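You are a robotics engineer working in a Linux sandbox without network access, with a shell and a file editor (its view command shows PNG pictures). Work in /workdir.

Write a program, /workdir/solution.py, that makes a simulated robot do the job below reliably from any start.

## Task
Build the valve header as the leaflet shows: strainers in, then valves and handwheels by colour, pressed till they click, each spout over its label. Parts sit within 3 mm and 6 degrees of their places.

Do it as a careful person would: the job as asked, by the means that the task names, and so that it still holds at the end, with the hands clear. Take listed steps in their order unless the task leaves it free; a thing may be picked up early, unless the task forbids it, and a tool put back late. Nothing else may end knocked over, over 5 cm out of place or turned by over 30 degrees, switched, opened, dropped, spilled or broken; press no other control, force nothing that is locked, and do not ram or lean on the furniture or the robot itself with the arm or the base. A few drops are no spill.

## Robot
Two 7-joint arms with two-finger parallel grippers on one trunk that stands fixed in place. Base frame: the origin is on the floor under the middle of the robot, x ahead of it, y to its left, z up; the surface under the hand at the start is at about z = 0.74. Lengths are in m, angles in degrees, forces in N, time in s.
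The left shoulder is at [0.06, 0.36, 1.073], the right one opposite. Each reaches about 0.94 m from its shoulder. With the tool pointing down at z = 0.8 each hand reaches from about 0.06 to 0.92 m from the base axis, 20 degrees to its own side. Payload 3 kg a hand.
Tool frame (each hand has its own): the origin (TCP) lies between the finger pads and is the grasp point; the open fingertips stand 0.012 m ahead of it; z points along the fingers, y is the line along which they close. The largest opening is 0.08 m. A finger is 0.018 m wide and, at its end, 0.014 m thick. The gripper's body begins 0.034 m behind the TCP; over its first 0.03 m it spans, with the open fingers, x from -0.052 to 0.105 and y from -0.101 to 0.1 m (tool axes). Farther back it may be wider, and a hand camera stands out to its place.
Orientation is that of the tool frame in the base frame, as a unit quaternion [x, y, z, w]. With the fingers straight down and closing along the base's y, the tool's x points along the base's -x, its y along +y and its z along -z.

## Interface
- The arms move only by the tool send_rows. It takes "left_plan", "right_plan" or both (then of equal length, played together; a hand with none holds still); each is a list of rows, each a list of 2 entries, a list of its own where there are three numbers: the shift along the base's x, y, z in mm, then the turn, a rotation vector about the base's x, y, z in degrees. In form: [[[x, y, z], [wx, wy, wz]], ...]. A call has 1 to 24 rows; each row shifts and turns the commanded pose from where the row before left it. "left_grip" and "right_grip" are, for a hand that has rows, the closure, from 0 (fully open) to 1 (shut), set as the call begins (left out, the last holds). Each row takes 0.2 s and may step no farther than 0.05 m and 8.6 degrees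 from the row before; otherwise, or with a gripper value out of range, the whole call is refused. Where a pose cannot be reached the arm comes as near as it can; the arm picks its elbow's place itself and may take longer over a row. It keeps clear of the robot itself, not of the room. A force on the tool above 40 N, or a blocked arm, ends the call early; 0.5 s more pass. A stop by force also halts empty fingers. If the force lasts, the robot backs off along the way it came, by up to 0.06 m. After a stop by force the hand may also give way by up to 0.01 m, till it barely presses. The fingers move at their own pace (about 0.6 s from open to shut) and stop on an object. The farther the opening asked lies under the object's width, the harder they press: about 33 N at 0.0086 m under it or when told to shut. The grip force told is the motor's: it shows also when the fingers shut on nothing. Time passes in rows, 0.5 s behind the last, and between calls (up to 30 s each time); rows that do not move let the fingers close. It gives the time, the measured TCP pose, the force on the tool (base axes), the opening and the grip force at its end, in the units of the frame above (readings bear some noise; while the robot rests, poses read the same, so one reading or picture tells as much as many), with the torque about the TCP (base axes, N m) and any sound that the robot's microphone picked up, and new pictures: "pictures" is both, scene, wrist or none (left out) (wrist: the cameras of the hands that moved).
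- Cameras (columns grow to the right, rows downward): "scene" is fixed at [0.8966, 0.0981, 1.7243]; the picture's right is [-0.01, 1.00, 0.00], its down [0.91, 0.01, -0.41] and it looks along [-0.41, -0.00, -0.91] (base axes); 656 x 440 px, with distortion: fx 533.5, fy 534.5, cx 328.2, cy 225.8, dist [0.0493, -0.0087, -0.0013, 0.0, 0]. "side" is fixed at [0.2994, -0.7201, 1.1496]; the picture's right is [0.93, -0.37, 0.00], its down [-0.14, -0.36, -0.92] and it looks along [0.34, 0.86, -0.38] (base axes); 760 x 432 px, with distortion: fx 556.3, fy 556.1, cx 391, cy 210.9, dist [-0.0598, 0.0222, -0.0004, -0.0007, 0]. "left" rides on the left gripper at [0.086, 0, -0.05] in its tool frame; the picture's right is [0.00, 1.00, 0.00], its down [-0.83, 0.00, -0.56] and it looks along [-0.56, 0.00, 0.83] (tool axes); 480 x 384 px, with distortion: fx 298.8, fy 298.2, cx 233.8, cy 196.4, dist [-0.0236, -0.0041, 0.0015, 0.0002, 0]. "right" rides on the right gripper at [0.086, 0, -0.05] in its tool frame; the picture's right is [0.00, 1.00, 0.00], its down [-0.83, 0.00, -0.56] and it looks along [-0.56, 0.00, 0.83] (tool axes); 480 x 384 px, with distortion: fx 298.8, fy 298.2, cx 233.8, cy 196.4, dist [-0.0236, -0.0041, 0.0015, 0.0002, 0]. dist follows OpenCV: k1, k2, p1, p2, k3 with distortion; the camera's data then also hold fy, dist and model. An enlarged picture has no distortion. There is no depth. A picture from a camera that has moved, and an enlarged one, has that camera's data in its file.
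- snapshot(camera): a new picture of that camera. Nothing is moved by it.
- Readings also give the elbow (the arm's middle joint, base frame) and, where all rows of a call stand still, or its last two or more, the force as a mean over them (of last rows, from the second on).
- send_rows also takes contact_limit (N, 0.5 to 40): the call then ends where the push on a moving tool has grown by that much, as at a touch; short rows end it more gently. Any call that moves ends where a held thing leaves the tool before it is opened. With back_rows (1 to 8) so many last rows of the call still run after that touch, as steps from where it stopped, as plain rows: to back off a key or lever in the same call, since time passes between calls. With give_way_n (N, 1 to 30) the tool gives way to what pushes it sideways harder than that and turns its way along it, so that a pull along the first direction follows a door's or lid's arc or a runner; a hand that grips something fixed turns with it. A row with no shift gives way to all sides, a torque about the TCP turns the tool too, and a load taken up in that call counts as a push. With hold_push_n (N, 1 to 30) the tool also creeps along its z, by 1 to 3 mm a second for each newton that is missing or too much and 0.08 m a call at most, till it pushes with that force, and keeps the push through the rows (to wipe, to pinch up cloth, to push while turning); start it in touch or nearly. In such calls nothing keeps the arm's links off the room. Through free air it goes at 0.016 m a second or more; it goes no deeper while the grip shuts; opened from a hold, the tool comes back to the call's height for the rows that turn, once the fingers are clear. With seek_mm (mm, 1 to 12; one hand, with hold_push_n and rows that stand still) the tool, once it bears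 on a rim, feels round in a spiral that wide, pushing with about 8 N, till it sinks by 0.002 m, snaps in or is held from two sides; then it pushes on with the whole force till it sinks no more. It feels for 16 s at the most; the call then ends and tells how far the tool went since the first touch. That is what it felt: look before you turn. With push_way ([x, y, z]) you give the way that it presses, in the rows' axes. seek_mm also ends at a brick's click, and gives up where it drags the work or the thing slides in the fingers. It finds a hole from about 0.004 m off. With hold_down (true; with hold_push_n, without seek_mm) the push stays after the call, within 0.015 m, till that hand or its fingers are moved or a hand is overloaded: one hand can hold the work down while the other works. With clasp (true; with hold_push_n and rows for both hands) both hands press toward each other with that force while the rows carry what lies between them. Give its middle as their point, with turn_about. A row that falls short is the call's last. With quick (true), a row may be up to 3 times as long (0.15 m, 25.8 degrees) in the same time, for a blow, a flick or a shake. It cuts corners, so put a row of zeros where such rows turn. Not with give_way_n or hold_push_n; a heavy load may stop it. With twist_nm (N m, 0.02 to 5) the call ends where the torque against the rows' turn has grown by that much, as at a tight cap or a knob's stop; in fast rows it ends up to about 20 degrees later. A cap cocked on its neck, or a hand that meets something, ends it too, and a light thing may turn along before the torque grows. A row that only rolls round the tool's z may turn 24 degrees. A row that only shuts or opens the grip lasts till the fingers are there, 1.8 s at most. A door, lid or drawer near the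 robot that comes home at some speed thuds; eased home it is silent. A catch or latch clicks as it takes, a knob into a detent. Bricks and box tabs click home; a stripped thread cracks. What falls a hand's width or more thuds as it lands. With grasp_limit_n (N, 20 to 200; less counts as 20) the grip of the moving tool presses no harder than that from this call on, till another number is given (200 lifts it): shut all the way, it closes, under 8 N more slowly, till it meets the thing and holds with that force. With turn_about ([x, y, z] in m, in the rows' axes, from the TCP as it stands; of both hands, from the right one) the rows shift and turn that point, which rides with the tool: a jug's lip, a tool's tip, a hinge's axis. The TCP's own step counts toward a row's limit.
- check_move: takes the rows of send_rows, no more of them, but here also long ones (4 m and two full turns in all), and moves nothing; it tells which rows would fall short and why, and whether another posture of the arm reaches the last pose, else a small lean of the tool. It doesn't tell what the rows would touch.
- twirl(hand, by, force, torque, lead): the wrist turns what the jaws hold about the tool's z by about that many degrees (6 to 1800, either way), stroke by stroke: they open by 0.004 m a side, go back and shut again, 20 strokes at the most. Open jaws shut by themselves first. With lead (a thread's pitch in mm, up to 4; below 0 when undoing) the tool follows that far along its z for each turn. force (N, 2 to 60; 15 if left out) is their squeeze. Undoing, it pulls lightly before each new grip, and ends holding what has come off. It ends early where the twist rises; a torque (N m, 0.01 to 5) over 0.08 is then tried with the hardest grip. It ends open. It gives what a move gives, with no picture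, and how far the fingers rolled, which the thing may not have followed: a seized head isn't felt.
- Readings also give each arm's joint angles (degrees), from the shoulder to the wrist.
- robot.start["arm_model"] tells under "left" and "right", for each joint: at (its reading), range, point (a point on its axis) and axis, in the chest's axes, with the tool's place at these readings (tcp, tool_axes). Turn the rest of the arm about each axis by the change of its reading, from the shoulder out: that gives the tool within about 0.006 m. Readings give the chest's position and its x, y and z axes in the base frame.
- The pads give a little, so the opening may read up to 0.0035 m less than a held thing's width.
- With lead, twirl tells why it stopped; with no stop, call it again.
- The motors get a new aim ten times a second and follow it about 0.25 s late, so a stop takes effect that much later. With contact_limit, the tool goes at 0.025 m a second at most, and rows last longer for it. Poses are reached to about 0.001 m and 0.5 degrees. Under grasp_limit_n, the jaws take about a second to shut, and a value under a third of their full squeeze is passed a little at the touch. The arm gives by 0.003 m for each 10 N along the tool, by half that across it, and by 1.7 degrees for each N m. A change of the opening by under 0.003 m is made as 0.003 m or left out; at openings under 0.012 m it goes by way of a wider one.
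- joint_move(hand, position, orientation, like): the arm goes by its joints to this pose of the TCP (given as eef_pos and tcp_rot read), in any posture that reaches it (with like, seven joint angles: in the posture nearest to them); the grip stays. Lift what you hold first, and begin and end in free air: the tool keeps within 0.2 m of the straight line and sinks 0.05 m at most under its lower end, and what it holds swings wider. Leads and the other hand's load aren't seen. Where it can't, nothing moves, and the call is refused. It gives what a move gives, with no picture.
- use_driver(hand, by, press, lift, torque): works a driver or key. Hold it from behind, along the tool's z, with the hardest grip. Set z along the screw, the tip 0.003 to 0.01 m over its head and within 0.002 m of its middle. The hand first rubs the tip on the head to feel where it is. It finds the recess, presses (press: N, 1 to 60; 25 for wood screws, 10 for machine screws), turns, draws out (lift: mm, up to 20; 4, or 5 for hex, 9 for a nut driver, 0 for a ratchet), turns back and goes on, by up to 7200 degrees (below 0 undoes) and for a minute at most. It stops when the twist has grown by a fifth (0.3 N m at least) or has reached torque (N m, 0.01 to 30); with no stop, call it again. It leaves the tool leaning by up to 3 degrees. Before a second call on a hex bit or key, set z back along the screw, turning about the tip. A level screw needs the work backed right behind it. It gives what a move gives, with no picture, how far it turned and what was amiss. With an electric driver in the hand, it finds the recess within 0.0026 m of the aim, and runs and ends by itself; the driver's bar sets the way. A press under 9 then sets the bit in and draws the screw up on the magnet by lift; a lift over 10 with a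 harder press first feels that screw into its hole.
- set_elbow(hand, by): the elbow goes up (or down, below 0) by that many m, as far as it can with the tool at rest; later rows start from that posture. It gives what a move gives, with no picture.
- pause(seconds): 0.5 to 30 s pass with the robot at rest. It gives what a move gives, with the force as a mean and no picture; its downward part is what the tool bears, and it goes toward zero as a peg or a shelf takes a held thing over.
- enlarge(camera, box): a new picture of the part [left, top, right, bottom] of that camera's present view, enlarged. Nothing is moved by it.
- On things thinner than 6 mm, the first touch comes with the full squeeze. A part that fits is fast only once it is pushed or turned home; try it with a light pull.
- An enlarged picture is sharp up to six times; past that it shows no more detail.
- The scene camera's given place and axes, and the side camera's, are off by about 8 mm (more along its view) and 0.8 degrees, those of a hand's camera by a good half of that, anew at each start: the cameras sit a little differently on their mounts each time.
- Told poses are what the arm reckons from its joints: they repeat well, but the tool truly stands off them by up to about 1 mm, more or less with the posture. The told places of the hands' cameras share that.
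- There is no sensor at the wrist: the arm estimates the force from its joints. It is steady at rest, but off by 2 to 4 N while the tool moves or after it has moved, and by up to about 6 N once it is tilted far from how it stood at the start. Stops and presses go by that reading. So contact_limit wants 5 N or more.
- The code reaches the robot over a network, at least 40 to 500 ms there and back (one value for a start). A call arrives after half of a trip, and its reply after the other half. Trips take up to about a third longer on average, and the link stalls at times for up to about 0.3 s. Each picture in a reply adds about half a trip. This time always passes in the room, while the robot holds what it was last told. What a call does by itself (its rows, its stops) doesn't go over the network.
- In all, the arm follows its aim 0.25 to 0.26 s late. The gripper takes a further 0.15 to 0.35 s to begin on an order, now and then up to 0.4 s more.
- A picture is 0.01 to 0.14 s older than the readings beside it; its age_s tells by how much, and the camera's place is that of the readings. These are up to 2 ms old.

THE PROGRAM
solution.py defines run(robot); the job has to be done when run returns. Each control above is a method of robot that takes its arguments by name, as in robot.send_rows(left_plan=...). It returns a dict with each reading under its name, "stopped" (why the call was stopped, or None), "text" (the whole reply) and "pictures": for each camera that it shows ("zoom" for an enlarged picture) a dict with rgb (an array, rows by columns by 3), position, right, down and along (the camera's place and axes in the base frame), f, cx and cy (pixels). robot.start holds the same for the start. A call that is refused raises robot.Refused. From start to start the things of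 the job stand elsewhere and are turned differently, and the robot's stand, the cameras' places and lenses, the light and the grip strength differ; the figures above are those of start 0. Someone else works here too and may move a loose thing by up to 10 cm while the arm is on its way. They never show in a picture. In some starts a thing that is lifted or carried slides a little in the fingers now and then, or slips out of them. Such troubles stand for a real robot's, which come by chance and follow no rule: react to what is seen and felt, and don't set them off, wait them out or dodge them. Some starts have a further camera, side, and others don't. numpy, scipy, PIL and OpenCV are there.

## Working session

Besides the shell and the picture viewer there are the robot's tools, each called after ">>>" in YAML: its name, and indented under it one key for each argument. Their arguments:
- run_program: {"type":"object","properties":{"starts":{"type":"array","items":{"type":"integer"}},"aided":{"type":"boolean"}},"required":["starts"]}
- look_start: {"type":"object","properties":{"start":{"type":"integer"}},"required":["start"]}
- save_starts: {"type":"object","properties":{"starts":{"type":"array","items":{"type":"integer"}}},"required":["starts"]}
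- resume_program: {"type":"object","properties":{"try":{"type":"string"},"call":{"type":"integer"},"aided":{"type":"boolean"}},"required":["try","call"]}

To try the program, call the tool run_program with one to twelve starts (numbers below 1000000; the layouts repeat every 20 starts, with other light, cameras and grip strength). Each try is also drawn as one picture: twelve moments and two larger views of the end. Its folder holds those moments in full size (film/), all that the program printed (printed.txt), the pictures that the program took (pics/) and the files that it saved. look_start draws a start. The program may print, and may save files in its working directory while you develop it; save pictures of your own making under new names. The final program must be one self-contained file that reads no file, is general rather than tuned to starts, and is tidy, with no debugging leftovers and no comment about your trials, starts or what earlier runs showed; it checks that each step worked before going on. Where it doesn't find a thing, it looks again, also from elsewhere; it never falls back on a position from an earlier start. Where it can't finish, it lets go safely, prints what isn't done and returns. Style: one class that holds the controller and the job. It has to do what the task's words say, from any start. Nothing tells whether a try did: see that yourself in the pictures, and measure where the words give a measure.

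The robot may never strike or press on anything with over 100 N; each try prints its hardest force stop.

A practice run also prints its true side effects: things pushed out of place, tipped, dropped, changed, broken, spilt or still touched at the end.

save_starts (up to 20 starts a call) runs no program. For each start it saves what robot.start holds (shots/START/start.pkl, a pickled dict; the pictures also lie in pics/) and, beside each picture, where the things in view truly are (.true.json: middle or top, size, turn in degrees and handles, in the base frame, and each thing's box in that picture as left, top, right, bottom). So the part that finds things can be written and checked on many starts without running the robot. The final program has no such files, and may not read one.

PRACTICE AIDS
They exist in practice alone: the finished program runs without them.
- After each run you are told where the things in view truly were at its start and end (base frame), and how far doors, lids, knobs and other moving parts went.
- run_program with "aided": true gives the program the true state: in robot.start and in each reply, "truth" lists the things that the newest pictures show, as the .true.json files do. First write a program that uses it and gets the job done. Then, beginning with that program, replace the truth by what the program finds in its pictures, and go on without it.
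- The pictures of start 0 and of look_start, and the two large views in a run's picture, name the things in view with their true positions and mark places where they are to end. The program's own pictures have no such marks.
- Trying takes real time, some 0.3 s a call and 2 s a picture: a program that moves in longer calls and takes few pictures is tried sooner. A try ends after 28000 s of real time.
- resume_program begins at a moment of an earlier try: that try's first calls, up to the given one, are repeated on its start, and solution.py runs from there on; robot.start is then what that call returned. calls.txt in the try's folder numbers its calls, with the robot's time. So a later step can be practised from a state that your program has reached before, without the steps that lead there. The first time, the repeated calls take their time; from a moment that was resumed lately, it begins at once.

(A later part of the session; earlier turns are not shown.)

View /workdir/tmp/a.jpg

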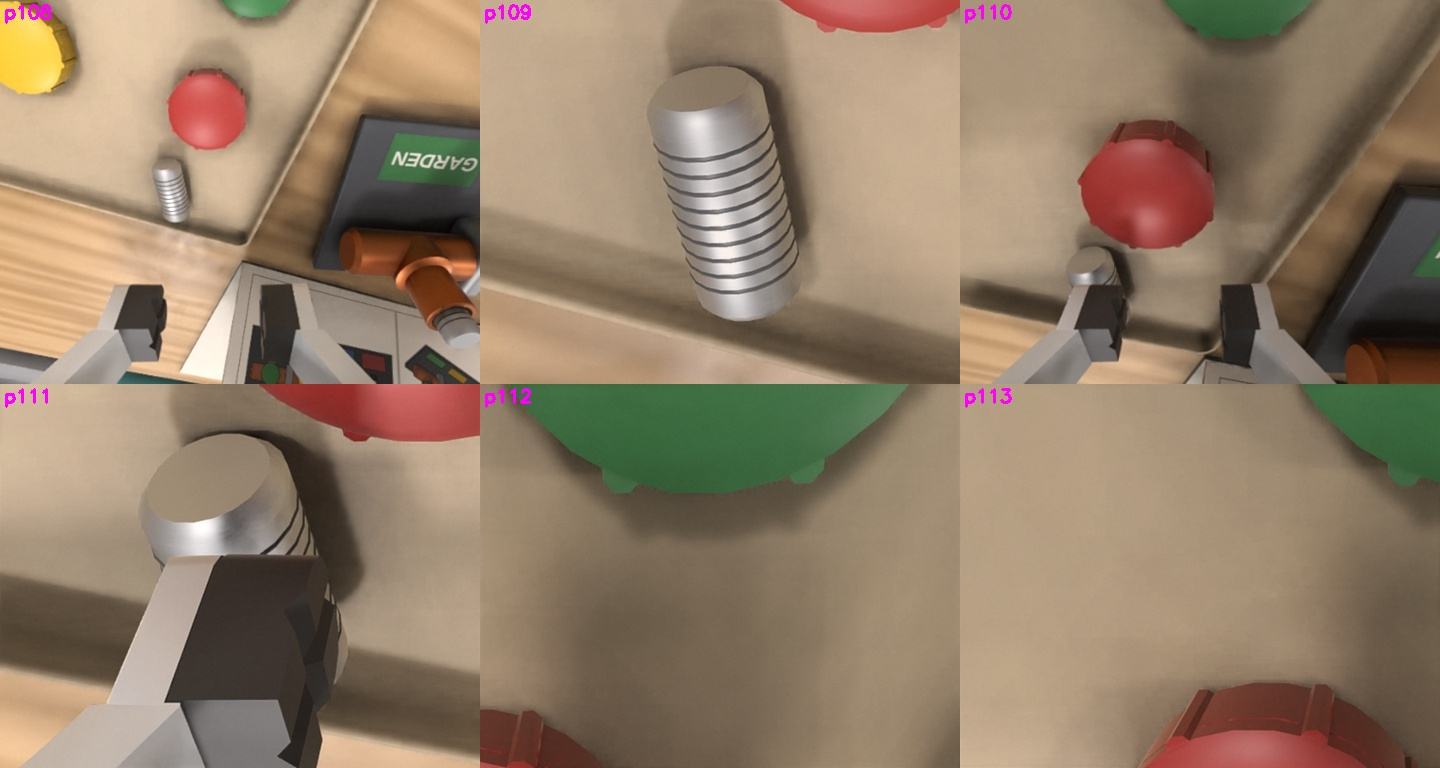

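```bash
cd /workdir && cat build.sh && wc -l src/*.py && cat src/a_vision.py
```

```text
#!/bin/bash
cd /workdir
if [ "$1" = final ]; then cat src/a_vision.py src/b_job.py > solution.py; else cat src/a_vision.py src/b_job.py src/z_dev.py > solution.py; fi
python3 -m py_compile solution.py && wc -l solution.py
  658 src/a_vision.py
  876 src/b_job.py
   73 src/z_dev.py
 1607 total
"""Builds the valve header: strainers into the ports, then valves and handwheels by colour.

Things are found by matching their outlines to the edges in the hand cameras' pictures.
Lengths are in mm and angles in degrees; a pose is a 4 x 4 matrix in the base frame.
A part's frame has its origin in the middle of its foot and z along its axis; a valve's spout
points along -x. The header's frame lies on the table under the row of ports, with y along
that row and the labels toward -x.
"""
from types import SimpleNamespace

import cv2
import numpy as np
from scipy import ndimage
from scipy.spatial.transform import Rotation

TABLE = 740.0
FLOORS = (0.0, 5.0, 11.0)                      # the table, a tray's floor and the header's plate
PORT_Y = (-120.0, -40.0, 40.0, 120.0)
PORT_TOP = 76.0
LABEL_X, LABEL_Z, LABEL_SIZE = -58.0, 11.2, (30.0, 60.0)
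TRAY_SIZE, TRAY_RIM, TRAY_WALL = np.array((190.0, 200.0)), 14.0, 3.0
HUES = {"red": (-25, 11, 0.42), "yellow": (35, 68, 0.52),      # from, to, least saturation
        "green": (85, 170, 0.25), "blue": (195, 250, 0.3)}
MATERIALS = {"strainer": {"not steel": (0, 360, 0.45)}, "valve": {"brass": (29, 60, 0.52)}, "wheel": HUES}

# Turned shapes. A ring is an edge: radius, height, slopes of the normals of the two faces that
# meet in it, number of samples. A flank is a cylinder's silhouette: radius, from, to, samples.
PROFILES = {
    "strainer": dict(rings=[(6.95, 38, 45, 90, 24), (8.5, 1.9, -45, 0, 18), (6.95, 0, -90, -45, 12)],
                     flanks=[(8.5, 4, 35, 10)],
                     stripes=[(8.55, z, 0, 0, 12) for z in range(7, 32, 3)]),
    "valve": dict(rings=[(18.25, 0, -90, 0, 36), (18.25, 14.3, 0, 0, 30), (17.96, 51.7, 0, 41, 36),
                         (10.95, 59.75, 41, 90, 18), (2.8, 71.35, 45, 90, 8)],
                  flanks=[(18.25, 1, 13, 3), (17.82, 16, 37, 6), (17.96, 39, 51, 4), (3.96, 62, 69, 3)]),
    "wheel": dict(rings=[(19.5, 0, -90, 0, 44), (19.5, 14.5, 0, 76, 52)], flanks=[]),
    "spout": dict(rings=[(5.4, 34, 78, 90, 20), (8.0, 34, 30, 90, 14)], flanks=[(9.0, 24, 32, 4)]),
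    "port": dict(rings=[(9.07, 74.7, 90, 90, 20), (12.4, 76, 0, 90, 20)], flanks=[(12.4, 54, 73, 4)]),
}
SPOUT_Z = 43.5
PAD = SimpleNamespace(half=8.84, thick=9.53, back=-5.0, front=10.1)
SURE = 0.55                                    # a match this good is taken for the thing
FINGERTIP = 12.0
SHOULDERS = {"left": (60.0, 360.0), "right": (60.0, -360.0)}
LEAST_REACH, EASY_REACH, FULL_REACH = 380.0, 770.0, 790.0
SWIVELS = (-105.0, 190.0)                      # how far a hand turns its camera outward from facing its shoulder
TIPPING = 95.0                                 # the swivel at which it can pitch farthest

# taper: heights and the radii there; grip: the TCP's height over the foot of a standing part;
# holds: the heights at which a fallen one may be taken; width: the opening that a good grip reads;
# rim and seat: the foot's height over the table where it starts to go in and where it is home;
# push and press: the most force (N) used to get it there, in the fingers and under their tips;
# rests: the tilts at which a fallen part is looked for, each with the range and step of its heading.
PARTS = {
    "strainer": SimpleNamespace(
        height=38.0, taper=((0, 38), (8.5, 8.5)), grip=35.5, holds=(7, 19, 28), width=16.3, opening=32.0,
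        rim=76.0, seat=50.0, push=7.0, press=7.0, rests=[(90, 180, 10), (62, 360, 20)]),
    "valve": SimpleNamespace(
        height=71.4, taper=((52, 60, 61), (18.25, 11, 4)), grip=45.0, holds=(12, 19, 45), width=36.0, opening=56.0,
        rim=88.0, seat=49.0, push=33.0, press=33.0,
        rests=[(0, 1, 1), (15, 360, 60), (38, 360, 30), (65, 360, 20), (90, 360, 12), (110, 360, 20)]),
    "wheel": SimpleNamespace(
        height=17.0, taper=((14.5, 17), (20, 6)), grip=14.5, holds=(7, 16), width=38.0, opening=49.0,
        rim=120.5, seat=109.0, push=10.0, press=33.0, rests=[(0, 1, 1), (28, 360, 45), (60, 360, 30), (90, 180, 15)]),
}


# ---------------------------------------------------------------- geometry

def frame(shift=(0, 0, 0), turn=(0, 0, 0)):
    """Pose (or array of poses) from a shift and a rotation vector."""
    shift, turn = np.broadcast_arrays(np.asarray(shift, float), np.asarray(turn, float))
    pose = np.zeros(shift.shape[:-1] + (4, 4))
    rotation = Rotation.from_rotvec(np.radians(turn.reshape(-1, 3))).as_matrix()
    pose[..., :3, :3] = rotation.reshape(shift.shape[:-1] + (3, 3))
    pose[..., :3, 3] = shift
    pose[..., 3, 3] = 1
    return pose


def inverse(pose):
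    return np.linalg.inv(pose)


def turned(pose, vectors):
    return vectors @ np.swapaxes(pose[..., :3, :3], -1, -2)


def placed(pose, points):
    return turned(pose, points) + pose[..., None, :3, 3]


def turn_of(pose):
    return Rotation.from_matrix(pose[:3, :3]).as_rotvec(degrees=True)


def yaw_of(pose):
    return np.degrees(np.arctan2(-pose[0, 1], pose[1, 1]))


def tilt_of(pose):
    return np.degrees(np.arccos(np.clip(pose[2, 2], -1, 1)))


def wrapped(angle, period=360):
    return (angle + period / 2) % period - period / 2


def raised(pose, height):
    return frame((0, 0, height)) @ pose


def levelled(pose):
    return frame(pose[:3, 3], (0, 0, yaw_of(pose)))


def apart(a, b):
    """Distance of two poses, seen from above."""
    return np.linalg.norm(a[:2, 3] - b[:2, 3])


def close_to(a, b, distance, angle):
    return apart(a, b) < distance and np.linalg.norm(turn_of(inverse(a) @ b)) < angle


def grid(*axes):
    return np.stack(np.meshgrid(*axes, indexing="ij"), -1).reshape(-1, len(axes))


# ---------------------------------------------------------------- outlines
# An outline is a function of the eye's places (B x 3, in the thing's frame). It gives
# B x N x 8: point, tangent, whether it is seen, and whether it is a dark line, not a step.

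def samples(points, tangents, seen, stripe=False):
    out = np.empty(seen.shape + (8,), np.float32)
    out[..., :3], out[..., 3:6], out[..., 6], out[..., 7] = points, tangents, seen, stripe
    return out


def lathe(name, eye):
    profile = PROFILES[name]
    bearing = np.arctan2(eye[:, 1], eye[:, 0])[:, None]
    distance, height = np.hypot(eye[:, 0], eye[:, 1])[:, None], eye[:, 2:]
    pieces = []
    for key in ("rings", "stripes"):
        for radius, z, below, above, count in profile.get(key, ()):
            angle = (np.arange(count) + 0.5) * 2 * np.pi / count
            ahead = distance * np.cos(angle) - radius
            seen = np.any([ahead * np.cos(s) + (height - z) * np.sin(s) > 0.05 * distance
                           for s in np.radians([below, above])], axis=0)
            c, s = np.cos(bearing + angle), np.sin(bearing + angle)
            pieces.append(samples(np.stack([radius * c, radius * s, np.full_like(c, z)], -1),
                                  np.stack([-s, c, 0 * c], -1), seen, key == "stripes"))
    for radius, low, high, count in profile["flanks"]:
        angle = bearing + np.repeat([-1, 1], count) * np.arccos(radius / np.maximum(distance, radius))
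        z = np.broadcast_to(np.tile(np.linspace(low, high, count), 2), angle.shape)
        pieces.append(samples(np.stack([radius * np.cos(angle), radius * np.sin(angle), z], -1),
                              (0, 0, 1), np.broadcast_to(distance > 2 * radius, angle.shape)))
    return np.concatenate(pieces, 1)


def lathe_at(name, pose, eye):
    out = lathe(name, placed(inverse(pose), eye))
    out[..., :3], out[..., 3:6] = placed(pose, out[..., :3]), turned(pose, out[..., 3:6])
    return out


def rectangle(size, middle):
    """The ends of a level rectangle's four sides."""
    corners = np.array([(-1, -1, 0), (1, -1, 0), (1, 1, 0), (-1, 1, 0)]) * (*size, 0) / 2 + middle
    return [corners[[k - 1, k]] for k in range(4)]


def segments(ends, count, eye):
    ends = np.asarray(ends, float)
    along = ends[:, 1] - ends[:, 0]
    points = ends[:, None, 0] + along[:, None] * np.linspace(0.1, 0.9, count)[:, None]
    tangents = np.repeat(along / np.linalg.norm(along, axis=1, keepdims=True), count, 0)
    return samples(points.reshape(-1, 3), tangents, np.ones((len(eye), len(tangents)), bool))


def shaded(out, eye, balls):
    """Marks as unseen what lies behind the given balls (x, y, z, radius)."""
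    rays = eye[:, None] - out[..., :3]
    rays /= np.linalg.norm(rays, axis=-1, keepdims=True)
    for *centre, radius in balls:
        offset = centre - out[..., :3]
        along = (offset * rays).sum(-1)
        out[..., 6] *= (along < 0) | ((offset ** 2).sum(-1) - along ** 2 > radius ** 2)
    return out


def strainer_outline(eye):
    return lathe("strainer", eye)


def sunk_strainer_outline(eye):
    out = lathe("strainer", eye)
    out[..., 6] *= out[..., 2] > PORT_TOP - PARTS["strainer"].seat + 1
    return out


def wheel_outline(eye):
    return lathe("wheel", eye)


def valve_body_outline(eye):
    return lathe("valve", eye)


def valve_outline(eye):
    spout = lathe_at("spout", frame((0, 0, SPOUT_Z), (0, -90, 0)), eye)
    body = shaded(lathe("valve", eye), eye, [(-24, 0, SPOUT_Z, 9.5), (-30, 0, SPOUT_Z, 9.5), (0, 0, 67, 2.5)])
    return np.concatenate([body, shaded(spout, eye, [(0, 0, 25, 18), (0, 0, 43, 18)])], 1)


def header_outline(bare):
    """Outline of the labels and of the ports with the given numbers."""
    edges = [side for y in PORT_Y for side in rectangle(LABEL_SIZE, (LABEL_X, y, LABEL_Z))]
    return lambda eye: np.concatenate(
        [segments(edges, 9, eye)] + [lathe_at("port", frame((0, PORT_Y[k], 0)), eye) for k in bare], 1)


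def tray_outline(eye):
    """Both edges of the rim's top, and the rim's foot on the side that faces the eye."""
    pieces = []
    for size, floor, outward in ((TRAY_SIZE, FLOORS[0], 1), (TRAY_SIZE - 2 * TRAY_WALL, FLOORS[1], -1)):
        foot = segments(rectangle(size, (0, 0, floor)), 14, eye)
        foot[..., 6] = outward * ((eye[:, None] - foot[..., :3]) * np.cross(foot[..., 3:6], (0, 0, 1))).sum(-1) > 40
        pieces += [foot, segments(rectangle(size, (0, 0, TRAY_RIM)), 14, eye)]
    return np.concatenate(pieces, 1)


def pads_outline(opening):
    """Edges of the finger pads in the tool's frame."""
    edges = []
    for side in (-1, 1):
        inner, outer = side * (opening / 2 + 1.5), side * (opening / 2 + PAD.thick)
        edges += [[(PAD.half, outer, PAD.front), (PAD.half, outer, PAD.back)],
                  [(PAD.half, inner, PAD.front), (PAD.half, outer, PAD.front)],
                  [(PAD.half, inner, PAD.back), (PAD.half, outer, PAD.back)],
                  [(-PAD.half, inner, PAD.back), (-PAD.half, outer - side, PAD.back)]]
    return lambda eye: segments(edges, 10, eye)


OUTLINES = {"strainer": strainer_outline, "valve": valve_outline, "wheel": wheel_outline}
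BODIES = dict(OUTLINES, valve=valve_body_outline)
SEATED = dict(OUTLINES, strainer=sunk_strainer_outline)


# ---------------------------------------------------------------- pictures

def told_pose(picture):
    u, _, v = np.linalg.svd(np.array([picture["right"], picture["down"], picture["along"]]).T)
    pose = frame(np.asarray(picture["position"]) * 1000)
    pose[:3, :3] = u @ v
    return pose


def make_view(picture, pose, zoom=1.0):
    """A picture with its lens, its camera's pose and what the searches need of it."""
    rgb = np.asarray(picture["rgb"]).astype(np.float32)
    smooth = cv2.GaussianBlur(rgb, (0, 0), 0.7)
    gx, gy = (cv2.Sobel(smooth, -1, dx, 1 - dx) / 8 for dx in (1, 0))
    tensor = np.dstack([(gx * gx - gy * gy).sum(2), (2 * gx * gy).sum(2), (gx * gx + gy * gy).sum(2)])
    return SimpleNamespace(
        pose=pose, zoom=zoom, image=smooth, tensor=tensor, fields={},
        noise=max(float(np.sqrt(np.percentile(tensor[..., 2], 35))), 1.0),
        free=np.ones(rgb.shape[:2], np.uint8), size=np.array(rgb.shape[1::-1]),
        focal=np.array([picture["f"], picture.get("fy", picture["f"])]),
        centre=np.array([picture["cx"], picture["cy"]]) - 0.5,
        dist=np.asarray(picture.get("dist", np.zeros(5)), float))


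def to_pixels(view, points):
    """Pixels of points given in the camera's frame."""
    depth = np.maximum(points[..., 2], 5)
    x, y = np.clip(points[..., 0] / depth, -1.5, 1.5), np.clip(points[..., 1] / depth, -1.5, 1.5)
    k1, k2, p1, p2, k3 = map(float, view.dist)
    r = x * x + y * y
    gain = 1 + r * (k1 + r * (k2 + r * k3))
    return np.stack([x * gain + 2 * p1 * x * y + p2 * (r + 2 * x * x),
                     y * gain + p1 * (r + 2 * y * y) + 2 * p2 * x * y], -1) * view.focal + view.centre


def project(view, points):
    return to_pixels(view, placed(inverse(view.pose), np.atleast_2d(points)))


def on_level(view, pixels, z):
    """Where the pixels' rays meet the level z."""
    lens = np.array([[view.focal[0], 0, view.centre[0]], [0, view.focal[1], view.centre[1]], [0, 0, 1]])
    flat = cv2.undistortPoints(np.asarray(pixels, float).reshape(-1, 1, 2), lens, view.dist)[:, 0]
    rays = turned(view.pose, np.c_[flat, np.ones(len(flat))])
    return view.pose[:3, 3] + rays * ((z - view.pose[2, 3]) / np.minimum(rays[:, 2], -0.05))[:, None]


def cover(view, points):
    """Marks the picture as hidden where the hull of these points lies."""
    hull = cv2.convexHull(np.round(project(view, points)).astype(np.int32))
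    cv2.fillConvexPoly(view.free, hull, 0)
    cv2.polylines(view.free, [hull], True, 0, 6)


def pixel_index(view, pixels):
    """Row and column of the pixels, and whether each is in the picture and not hidden."""
    inside = np.all((pixels > 2) & (pixels < view.size - 3), -1)
    column, row = np.moveaxis(np.clip(pixels + 0.5, 0, view.size - 1).astype(np.int32), -1, 0)
    return row, column, inside & (view.free[row, column] > 0)


def colour_masks(rgb, hues=HUES):
    hue, saturation, value = np.moveaxis(cv2.cvtColor(rgb.astype(np.float32) / 255, cv2.COLOR_RGB2HSV), -1, 0)
    return {name: ((hue - low) % 360 < high - low) & (saturation > least) & (value > 0.08)
            for name, (low, high, least) in hues.items()}


def likeness(view, kind, pixels):
    """How far the picture around each pixel looks like the part's material, from 0 to 1:
    coloured for a wheel, brass for a valve, pale and finely lined for a strainer."""
    mask = np.any(list(colour_masks(view.image, MATERIALS[kind]).values()), axis=0)
    if kind == "strainer":
        shade = np.log(view.image.mean(2) + 20)
        lines = cv2.GaussianBlur(np.abs(shade - cv2.GaussianBlur(shade, (0, 0), 1.2)), (0, 0), 1)
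        mask = ~mask & (lines > 2 * np.median(lines))
    row, column, _ = pixel_index(view, pixels)
    share = cv2.GaussianBlur(mask.astype(np.float32), (0, 0), 5 if kind == "strainer" else 7)[row, column]
< truncated lines 336-393 >
...:-2] - across[:, 2:-6], axis=2) / 2
    line = (across[:, 8:] + across[:, :-8] - 2 * across[:, 4:-4]).mean(2) / 2
    strength, steps = np.where(out[:, 7:] > 0, line, step), steps[5:-5]
    before, middle, after = strength[:, :-2], strength[:, 1:-1], strength[:, 2:]
    peaks = (middle >= before) & (middle > after) & (middle > 2 * view.noise)
    merit = peaks * np.sqrt(np.abs(middle)) * np.exp(-(steps / span) ** 2)
    best = np.arange(len(out)), merit.argmax(1)
    found = peaks[best]
    offset = steps[best[1]] + 0.25 * (before - after)[best] / np.minimum((before - 2 * middle + after)[best], -1e-6)
    return out[found, :3], (pixels + offset[:, None] * normals)[found], normals[found]


def pull(view, outline, pose, span, nudges):
    """Normal equations for the parameters of nudges, which are poses in the camera's frame:
    the present one, then one for a step of 0.01 in each parameter."""
    points, edges, normals = nearest_edges(view, outline, pose, span * view.zoom ** 0.6)
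    errors = ((to_pixels(view, placed(nudges, points)) - edges) * normals).sum(-1) / view.zoom ** 0.6
    slopes = (errors[1:] - errors[0]) / 0.01
    weights = 1 / (1 + (errors[0] / max(span / 3, 0.4)) ** 2) ** 2
    return (slopes * weights) @ slopes.T, (slopes * weights) @ errors[0]


def nudged(values):
    values = values + np.vstack([np.zeros(6), 0.01 * np.eye(6)])
    return frame(values[:, :3], values[:, 3:])


def refine(views, outline, pose, spread, spans=(4, 3, 3, 2, 2, 1.5, 1.5, 1.5), pivot=None):
    """Fits the outline to the edges. spread is how far it may shift along and turn about
    the axes of the pivot, which is its own pose unless another is given."""
    values, prior = np.zeros(6), 1 / np.square(spread)
    before = pose if pivot is None else pivot
    after = inverse(before) @ pose
    for span in spans:
        poses = before @ nudged(values) @ after
        matrix, vector = np.diag(prior), prior * values
        for view in views:
            a, b = pull(view, outline, poses[0], span, inverse(view.pose) @ poses)
            matrix, vector = matrix + a, vector + b
        values = values - np.linalg.solve(matrix, vector)
    return before @ frame(values[:3], values[3:]) @ after


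def mount_error(views, header):
    """Fits one hand camera's true place on its mount to its pictures of its own finger pads and of
    the header, which the last of them showed at that pose. Gives that correction and the header's pose."""
    told, last = [view.pose for view in views], views[-1]
    shifts = grid(*[np.arange(-14, 14.1, 0.7)] * 2, np.arange(-14, 15, 2.0))
    moves = last.pose @ frame(shifts) @ inverse(last.pose)
    best = sum(match(view, pads_outline(view.opening), view.pose @ frame(-shifts) @ inverse(view.pose) @ view.tool, 1.5)
               for view in views[-2:]).argmax()
    values, header = np.r_[shifts[best], np.zeros(9)], levelled(moves[best] @ header)
    prior = 1 / np.square([5, 5, 5, 0.6, 0.6, 0.6, 20, 20, 10, 0.01, 0.01, 5])
    ports = header_outline(range(4))
    for span in (4, 4, 4, 3, 3, 3, 2, 2, 1.5, 1.5, 1.5):
        mounts, headers = nudged(values[:6]), header @ nudged(values[6:])
        matrix, vector = np.diag(prior), prior * values
        for view, pose in zip(views, told):
            view.pose = pose @ mounts[0]
            cameras = inverse(pose @ mounts)
            a, b = pull(view, ports, headers[0], span, np.concatenate([cameras @ headers[0], cameras[0] @ headers[1:]]))
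            matrix, vector = matrix + a, vector + b
            a, b = pull(view, pads_outline(view.opening), view.tool, min(span, 3), cameras @ view.tool)
            matrix[:6, :6] += 2 * a
            vector[:6] += 2 * b
        values = values - np.linalg.solve(matrix, vector)
    return frame(values[:3], values[3:6]), header @ frame(values[6:9], values[9:])


# ---------------------------------------------------------------- finding things

def label_blobs(view, z):
    """Coloured patches of a label's size: colour, middle, yaw."""
    blobs = []
    for colour, mask in colour_masks(view.image).items():
        mask = cv2.morphologyEx(mask.astype(np.uint8), cv2.MORPH_CLOSE, np.ones((3, 3), np.uint8))
        for contour in cv2.findContours(mask, cv2.RETR_EXTERNAL, cv2.CHAIN_APPROX_NONE)[0]:
            if len(contour) < 40:
                continue
            flat = on_level(view, contour[:, 0], z)[:, :2].astype(np.float32)
            middle, (a, b), angle = cv2.minAreaRect(flat)
            if a > b:
                a, b, angle = b, a, angle + 90
            filled = cv2.contourArea(cv2.convexHull(flat)) / max(a * b, 1)
            if abs(a - LABEL_SIZE[0]) < 6 and abs(b - LABEL_SIZE[1]) < 8 and filled > 0.85:
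                blobs.append((colour, np.array(middle), wrapped(angle, 180)))
    return blobs


def header_guesses(view, table, order):
    """Poses of the header that the labels in the picture allow; order is their colours, if known."""
    blobs = label_blobs(view, table + LABEL_Z)
    for colour, middle, yaw in blobs:
        for _, other, _ in blobs:
            dx, dy = other - middle
            row = wrapped(np.degrees(np.arctan2(-dx, dy)), 180)
            if 60 < np.hypot(dx, dy) < 260 and abs(wrapped(row - yaw, 180)) < 6:
                yaw = row
        for slot, y in enumerate(PORT_Y):
            if order is None or order[slot] == colour:
                yield frame((*middle, table), (0, 0, yaw)) @ frame((-LABEL_X, -y, 0))


def rim_points(view, pose):
    """Points on the rim of the tray that the view shows near the pose; none if there is no tray."""
    for shift, turn, step, blur in ((90, 15, 5, 2.0), (8, 2, 1, 0.6)):
        x, y, yaw = grid(*[np.arange(-shift, shift + 1, step)] * 2, np.arange(-turn, turn + 0.1, step / 2)).T
        poses = pose @ frame(np.c_[x, y, 0 * x], np.outer(yaw, (0, 0, 1)))
        scores = match(view, tray_outline, poses, blur)
        pose = poses[scores.argmax()]
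    sides = rectangle(TRAY_SIZE - TRAY_WALL, (0, 0, TRAY_RIM)) if scores.max() > SURE else []
    return placed(pose, np.reshape([np.linspace(*ends, 50) for ends in sides], (-1, 3)))


def label_colours(view, header):
    """The labels' colours, port by port: "plain" where there is none, None where it isn't seen."""
    rim = np.array([(x, y, 0) for x, y in grid(np.linspace(-13, 13, 5), np.linspace(-28, 28, 9))
                    if abs(x) > 12 or abs(y) > 27])
    colours = []
    for y in PORT_Y:
        points = placed(header, rim + (LABEL_X, y, LABEL_Z))
        shares = dict(colour_shares(view, points), plain=0.4)
        seen = pixel_index(view, project(view, points))[2].mean() > 0.4
        colours.append(max(shares, key=shares.get) if seen else None)
    return colours


def part_colour(view, kind, pose):
    """A wheel's colour or that of a valve's collar; None where it can't be told."""
    if kind == "wheel":
        shares = colour_shares(view, placed(pose, skin(kind) * (0.85, 0.85, 0.7) + (0, 0, 2)))
        least = 0.6 if tilt_of(pose) < 10 else 0.85
    else:
        eye = placed(inverse(pose), view.pose[None, :3, 3])
        angle, z = grid(np.arctan2(eye[0, 1], eye[0, 0]) + np.radians(np.arange(-75, 76, 7.5)), (3, 7, 11)).T
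        points = np.c_[18.3 * np.cos(angle), 18.3 * np.sin(angle), z]
        out = samples(points, 0, np.ones((1, len(points)), bool))
        out = shaded(out, eye, [(-24, 0, SPOUT_Z, 10), (-30, 0, SPOUT_Z, 10)])
        shares, least = colour_shares(view, placed(pose, points), out[0, :, 6] > 0), 0.15
        shares["yellow"] *= 0.3                    # brass looks much like it
    colour = max(shares, key=shares.get)
    return colour if shares[colour] > least else None


def spout_turned(view, pose):
    """The valve's pose turned about its axis to where the spout is seen."""
    poses = pose @ frame(turn=np.outer(np.arange(0, 360, 3), (0, 0, 1)))
    poses = poses[poses[:, 2, 0] < 0.5]            # it can't point down into the table
    return poses[match(view, lambda eye: valve_outline(eye)[:, -42:], poses, 1.0).argmax()]


def rib_turned(view, pose):
    """The wheel's pose turned about its axis, by the least angle, to where its eight ribs are seen."""
    x, y, _ = placed(inverse(pose), view.pose[None, :3, 3])[0]
    rib = bearing = np.degrees(np.arctan2(y, x))
    for window in (56, 13, 13):
        angles = np.radians(rib + np.arange(-window, window + 0.1, 0.5))
        angle, z = grid(angles, np.arange(2, 10.1, 0.5)).T
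        pixels = project(view, placed(pose, np.c_[20.3 * np.cos(angle), 20.3 * np.sin(angle), z]))
        flank = cv2.remap(view.image, pixels.reshape(len(angles), -1, 2).astype(np.float32), None, cv2.INTER_LINEAR)
        steps = np.linalg.norm(np.gradient(np.log(flank.mean(1) + 10), axis=0), axis=1)
        steps = np.sqrt(np.maximum(steps - np.median(steps), 0))
        rib = bearing + wrapped(np.angle(steps @ np.exp(8j * angles), deg=True) / 8 - bearing, 45)
    return pose @ frame(turn=(0, 0, wrapped(rib, 45)))


def skin(kind):
    """Points all over a part's surface."""
    shape = PARTS[kind]
    z, angle = grid(np.linspace(0, shape.height, 12), np.radians(np.arange(0, 360, 20))).T
    radius = np.interp(z, *shape.taper)
    points = np.c_[radius * np.cos(angle), radius * np.sin(angle), z]
    return np.vstack([points, spout_skin()]) if kind == "valve" else points


def spout_skin():
    x, angle = grid((-24, -29, -34), np.radians(np.arange(0, 360, 30))).T
    return np.c_[x, 9 * np.cos(angle), SPOUT_Z + 9 * np.sin(angle)]


def middle_of(kind):
    return frame((0, 0, PARTS[kind].height / 2))


def bore_shown(view, pose):
    """Whether the face of the wheel that is turned to the camera has the dark bore in its middle."""
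    eye = placed(inverse(pose), view.pose[None, :3, 3])[0]
    radius, angle = grid((2, 8), np.radians(np.arange(0, 360, 30))).T
    points = np.c_[radius * np.cos(angle), radius * np.sin(angle), np.full_like(angle, 14.5 * (eye[2] > 7))]
    row, column, _ = pixel_index(view, project(view, placed(pose, points)))
    middle, around = view.image[row, column].max(1).reshape(2, -1)
    return np.median(middle) < 0.65 * np.percentile(around, 10)


def upended(kind, pose):
    """The pose with the part's ends changed round."""
    middle = frame((0, 0, 7.25)) if kind == "wheel" else middle_of(kind)
    return pose @ middle @ frame(turn=(180, 0, 0)) @ inverse(middle)


def leeway(kind, pose, free):
    """How far a part may be turned about its x and y from the way it was taken to rest."""
    return np.array([12.0, 0.0 if kind == "strainer" and tilt_of(pose) > 85 else 12.0]) * free


def credit(view, kind, poses):
    """How far a match at each pose is trusted: a strainer seldom leans, and seen from its end it is only a ring."""
    x, y, z = np.abs(inverse(poses) @ view.pose)[:, :3, 3].T
    upright = np.abs(poses[:, 2, 2])
    leaning = (kind == "strainer") & (upright > 0.09) & (upright < 0.99)
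    return np.where(leaning, np.minimum(np.hypot(x, y) / (z + 1), 0.82), 1.0)


def fit_part(view, kind, pose, free):
    """Fits a part near the pose, upright unless it is free to lean or lie; gives it as a record."""
    middle, (swing, lean) = middle_of(kind), leeway(kind, pose, free) + 0.1
    spread = (6, 6, 1.5 if free else 3, lean, lean, swing)
    if kind == "valve":
        spans = (6, 5, 4, 3, 2, 2) if free else (4, 3, 2, 2)
        pose = spout_turned(view, refine([view], BODIES[kind], pose, spread, spans, levelled(pose @ middle)))
        spread = (3, 3, 3, lean / 2, lean / 2, 5)
    pose = refine([view], OUTLINES[kind], pose, spread, pivot=levelled(pose @ middle))
    foot_shown = placed(inverse(pose), view.pose[None, :3, 3])[0, 2] < 7
    if kind == "wheel" and bore_shown(view, pose) != foot_shown or kind == "strainer" and tilt_of(pose) > 90:
        pose = upended(kind, pose)
    score = (match(view, OUTLINES[kind], pose[None], 0.6) * credit(view, kind, pose[None]))[0]
    colour = None if kind == "strainer" else part_colour(view, kind, pose)
    return SimpleNamespace(kind=kind, pose=pose, score=score, colour=colour)


def settled(view, kind, pose, table, free):
    """The best match among the poses close around this one, at the heights that the part may rest on."""
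    middle, steps = middle_of(kind), np.arange(-3, 3.1, 0.75)
    turns = np.unique(grid(*np.outer(leeway(kind, pose, free), np.linspace(-1, 1, 5)), (0,)), axis=0)
    sight = (pose @ middle)[:3, 3] - view.pose[:3, 3]
    for _ in range(1 + free):
        shifts = grid(steps, steps, table + np.array(FLOORS) - placed(pose, skin(kind))[:, 2].min())
        poses = frame(shifts * (1, 1, 0) + shifts[:, 2:] * sight / sight[2]) @ pose
        pose = poses[match(view, BODIES[kind], poses, 1.0).argmax()]
        poses = pose @ middle @ frame(turn=turns) @ inverse(middle)
        pose = poses[match(view, BODIES[kind], poses, 1.0).argmax()]
    return pose


def candidates(view, kind, table, free, where):
    """The best matches of a part on the table or a tray: standing or, if it is free, in any way it may rest.
    where tells which of the places given to it are to be searched."""
    stride = 3 if kind == "strainer" else 4
    attitudes = np.array([frame(turn=(0, 0, heading)) @ frame(turn=(0, tilt, 0))
                          for tilt, sweep, step in (PARTS[kind].rests if free else [(0, 1, 1)])
                          for heading in range(0, sweep, step)]) @ inverse(middle_of(kind))
    levels = table + FLOORS[1] - placed(attitudes, skin(kind))[..., 2].min(1)
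    slides = grid(*[(np.arange(4) - 1.5) * stride] * 2)
    tiles = grid(*(np.arange(2 * stride, side, 4 * stride) for side in view.size))
    places = on_level(view, tiles, levels.mean())
    weights = likeness(view, kind, tiles[:, None] + slides) if free else np.ones((len(tiles), len(slides)))
    near = np.linalg.norm(places - view.pose[:3, 3], axis=1) < 1.3 * view.focal[0]
    wanted = where(places) & near & (weights.max(1) > 0.3)
    if not wanted.any():
        return []
    tiles, pixels = tiles[wanted], (tiles[wanted, None] + slides).reshape(-1, 2)
    poses = np.concatenate([frame(on_level(view, tiles, level)) @ turn for turn, level in zip(attitudes, levels)])
    scores = match(view, BODIES[kind], poses, stride / 2.5, slides=slides)
    scores = (scores * credit(view, kind, poses).repeat(len(slides))).reshape(len(attitudes), -1)
    scores *= weights[wanted].ravel()
    found = []
    while len(found) < (50 if free else 10) and scores.max() > 0.1:
        way, spot = np.unravel_index(scores.argmax(), scores.shape)
        alike = attitudes[:, :3, 2] @ attitudes[way, :3, 2] > 0.9
        distance = np.linalg.norm(pixels - pixels[spot], axis=1) / stride
        scores[np.ix_(alike, distance < 2.3)] = 0
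        scores[:, distance < 6] *= 0.97 if free else 0.7
        pose = frame(on_level(view, pixels[spot], levels[way])[0]) @ attitudes[way]
        found.append(fit_part(view, kind, settled(view, kind, pose, table, free), free))
    return sorted(found, key=lambda part: -part.score)
```

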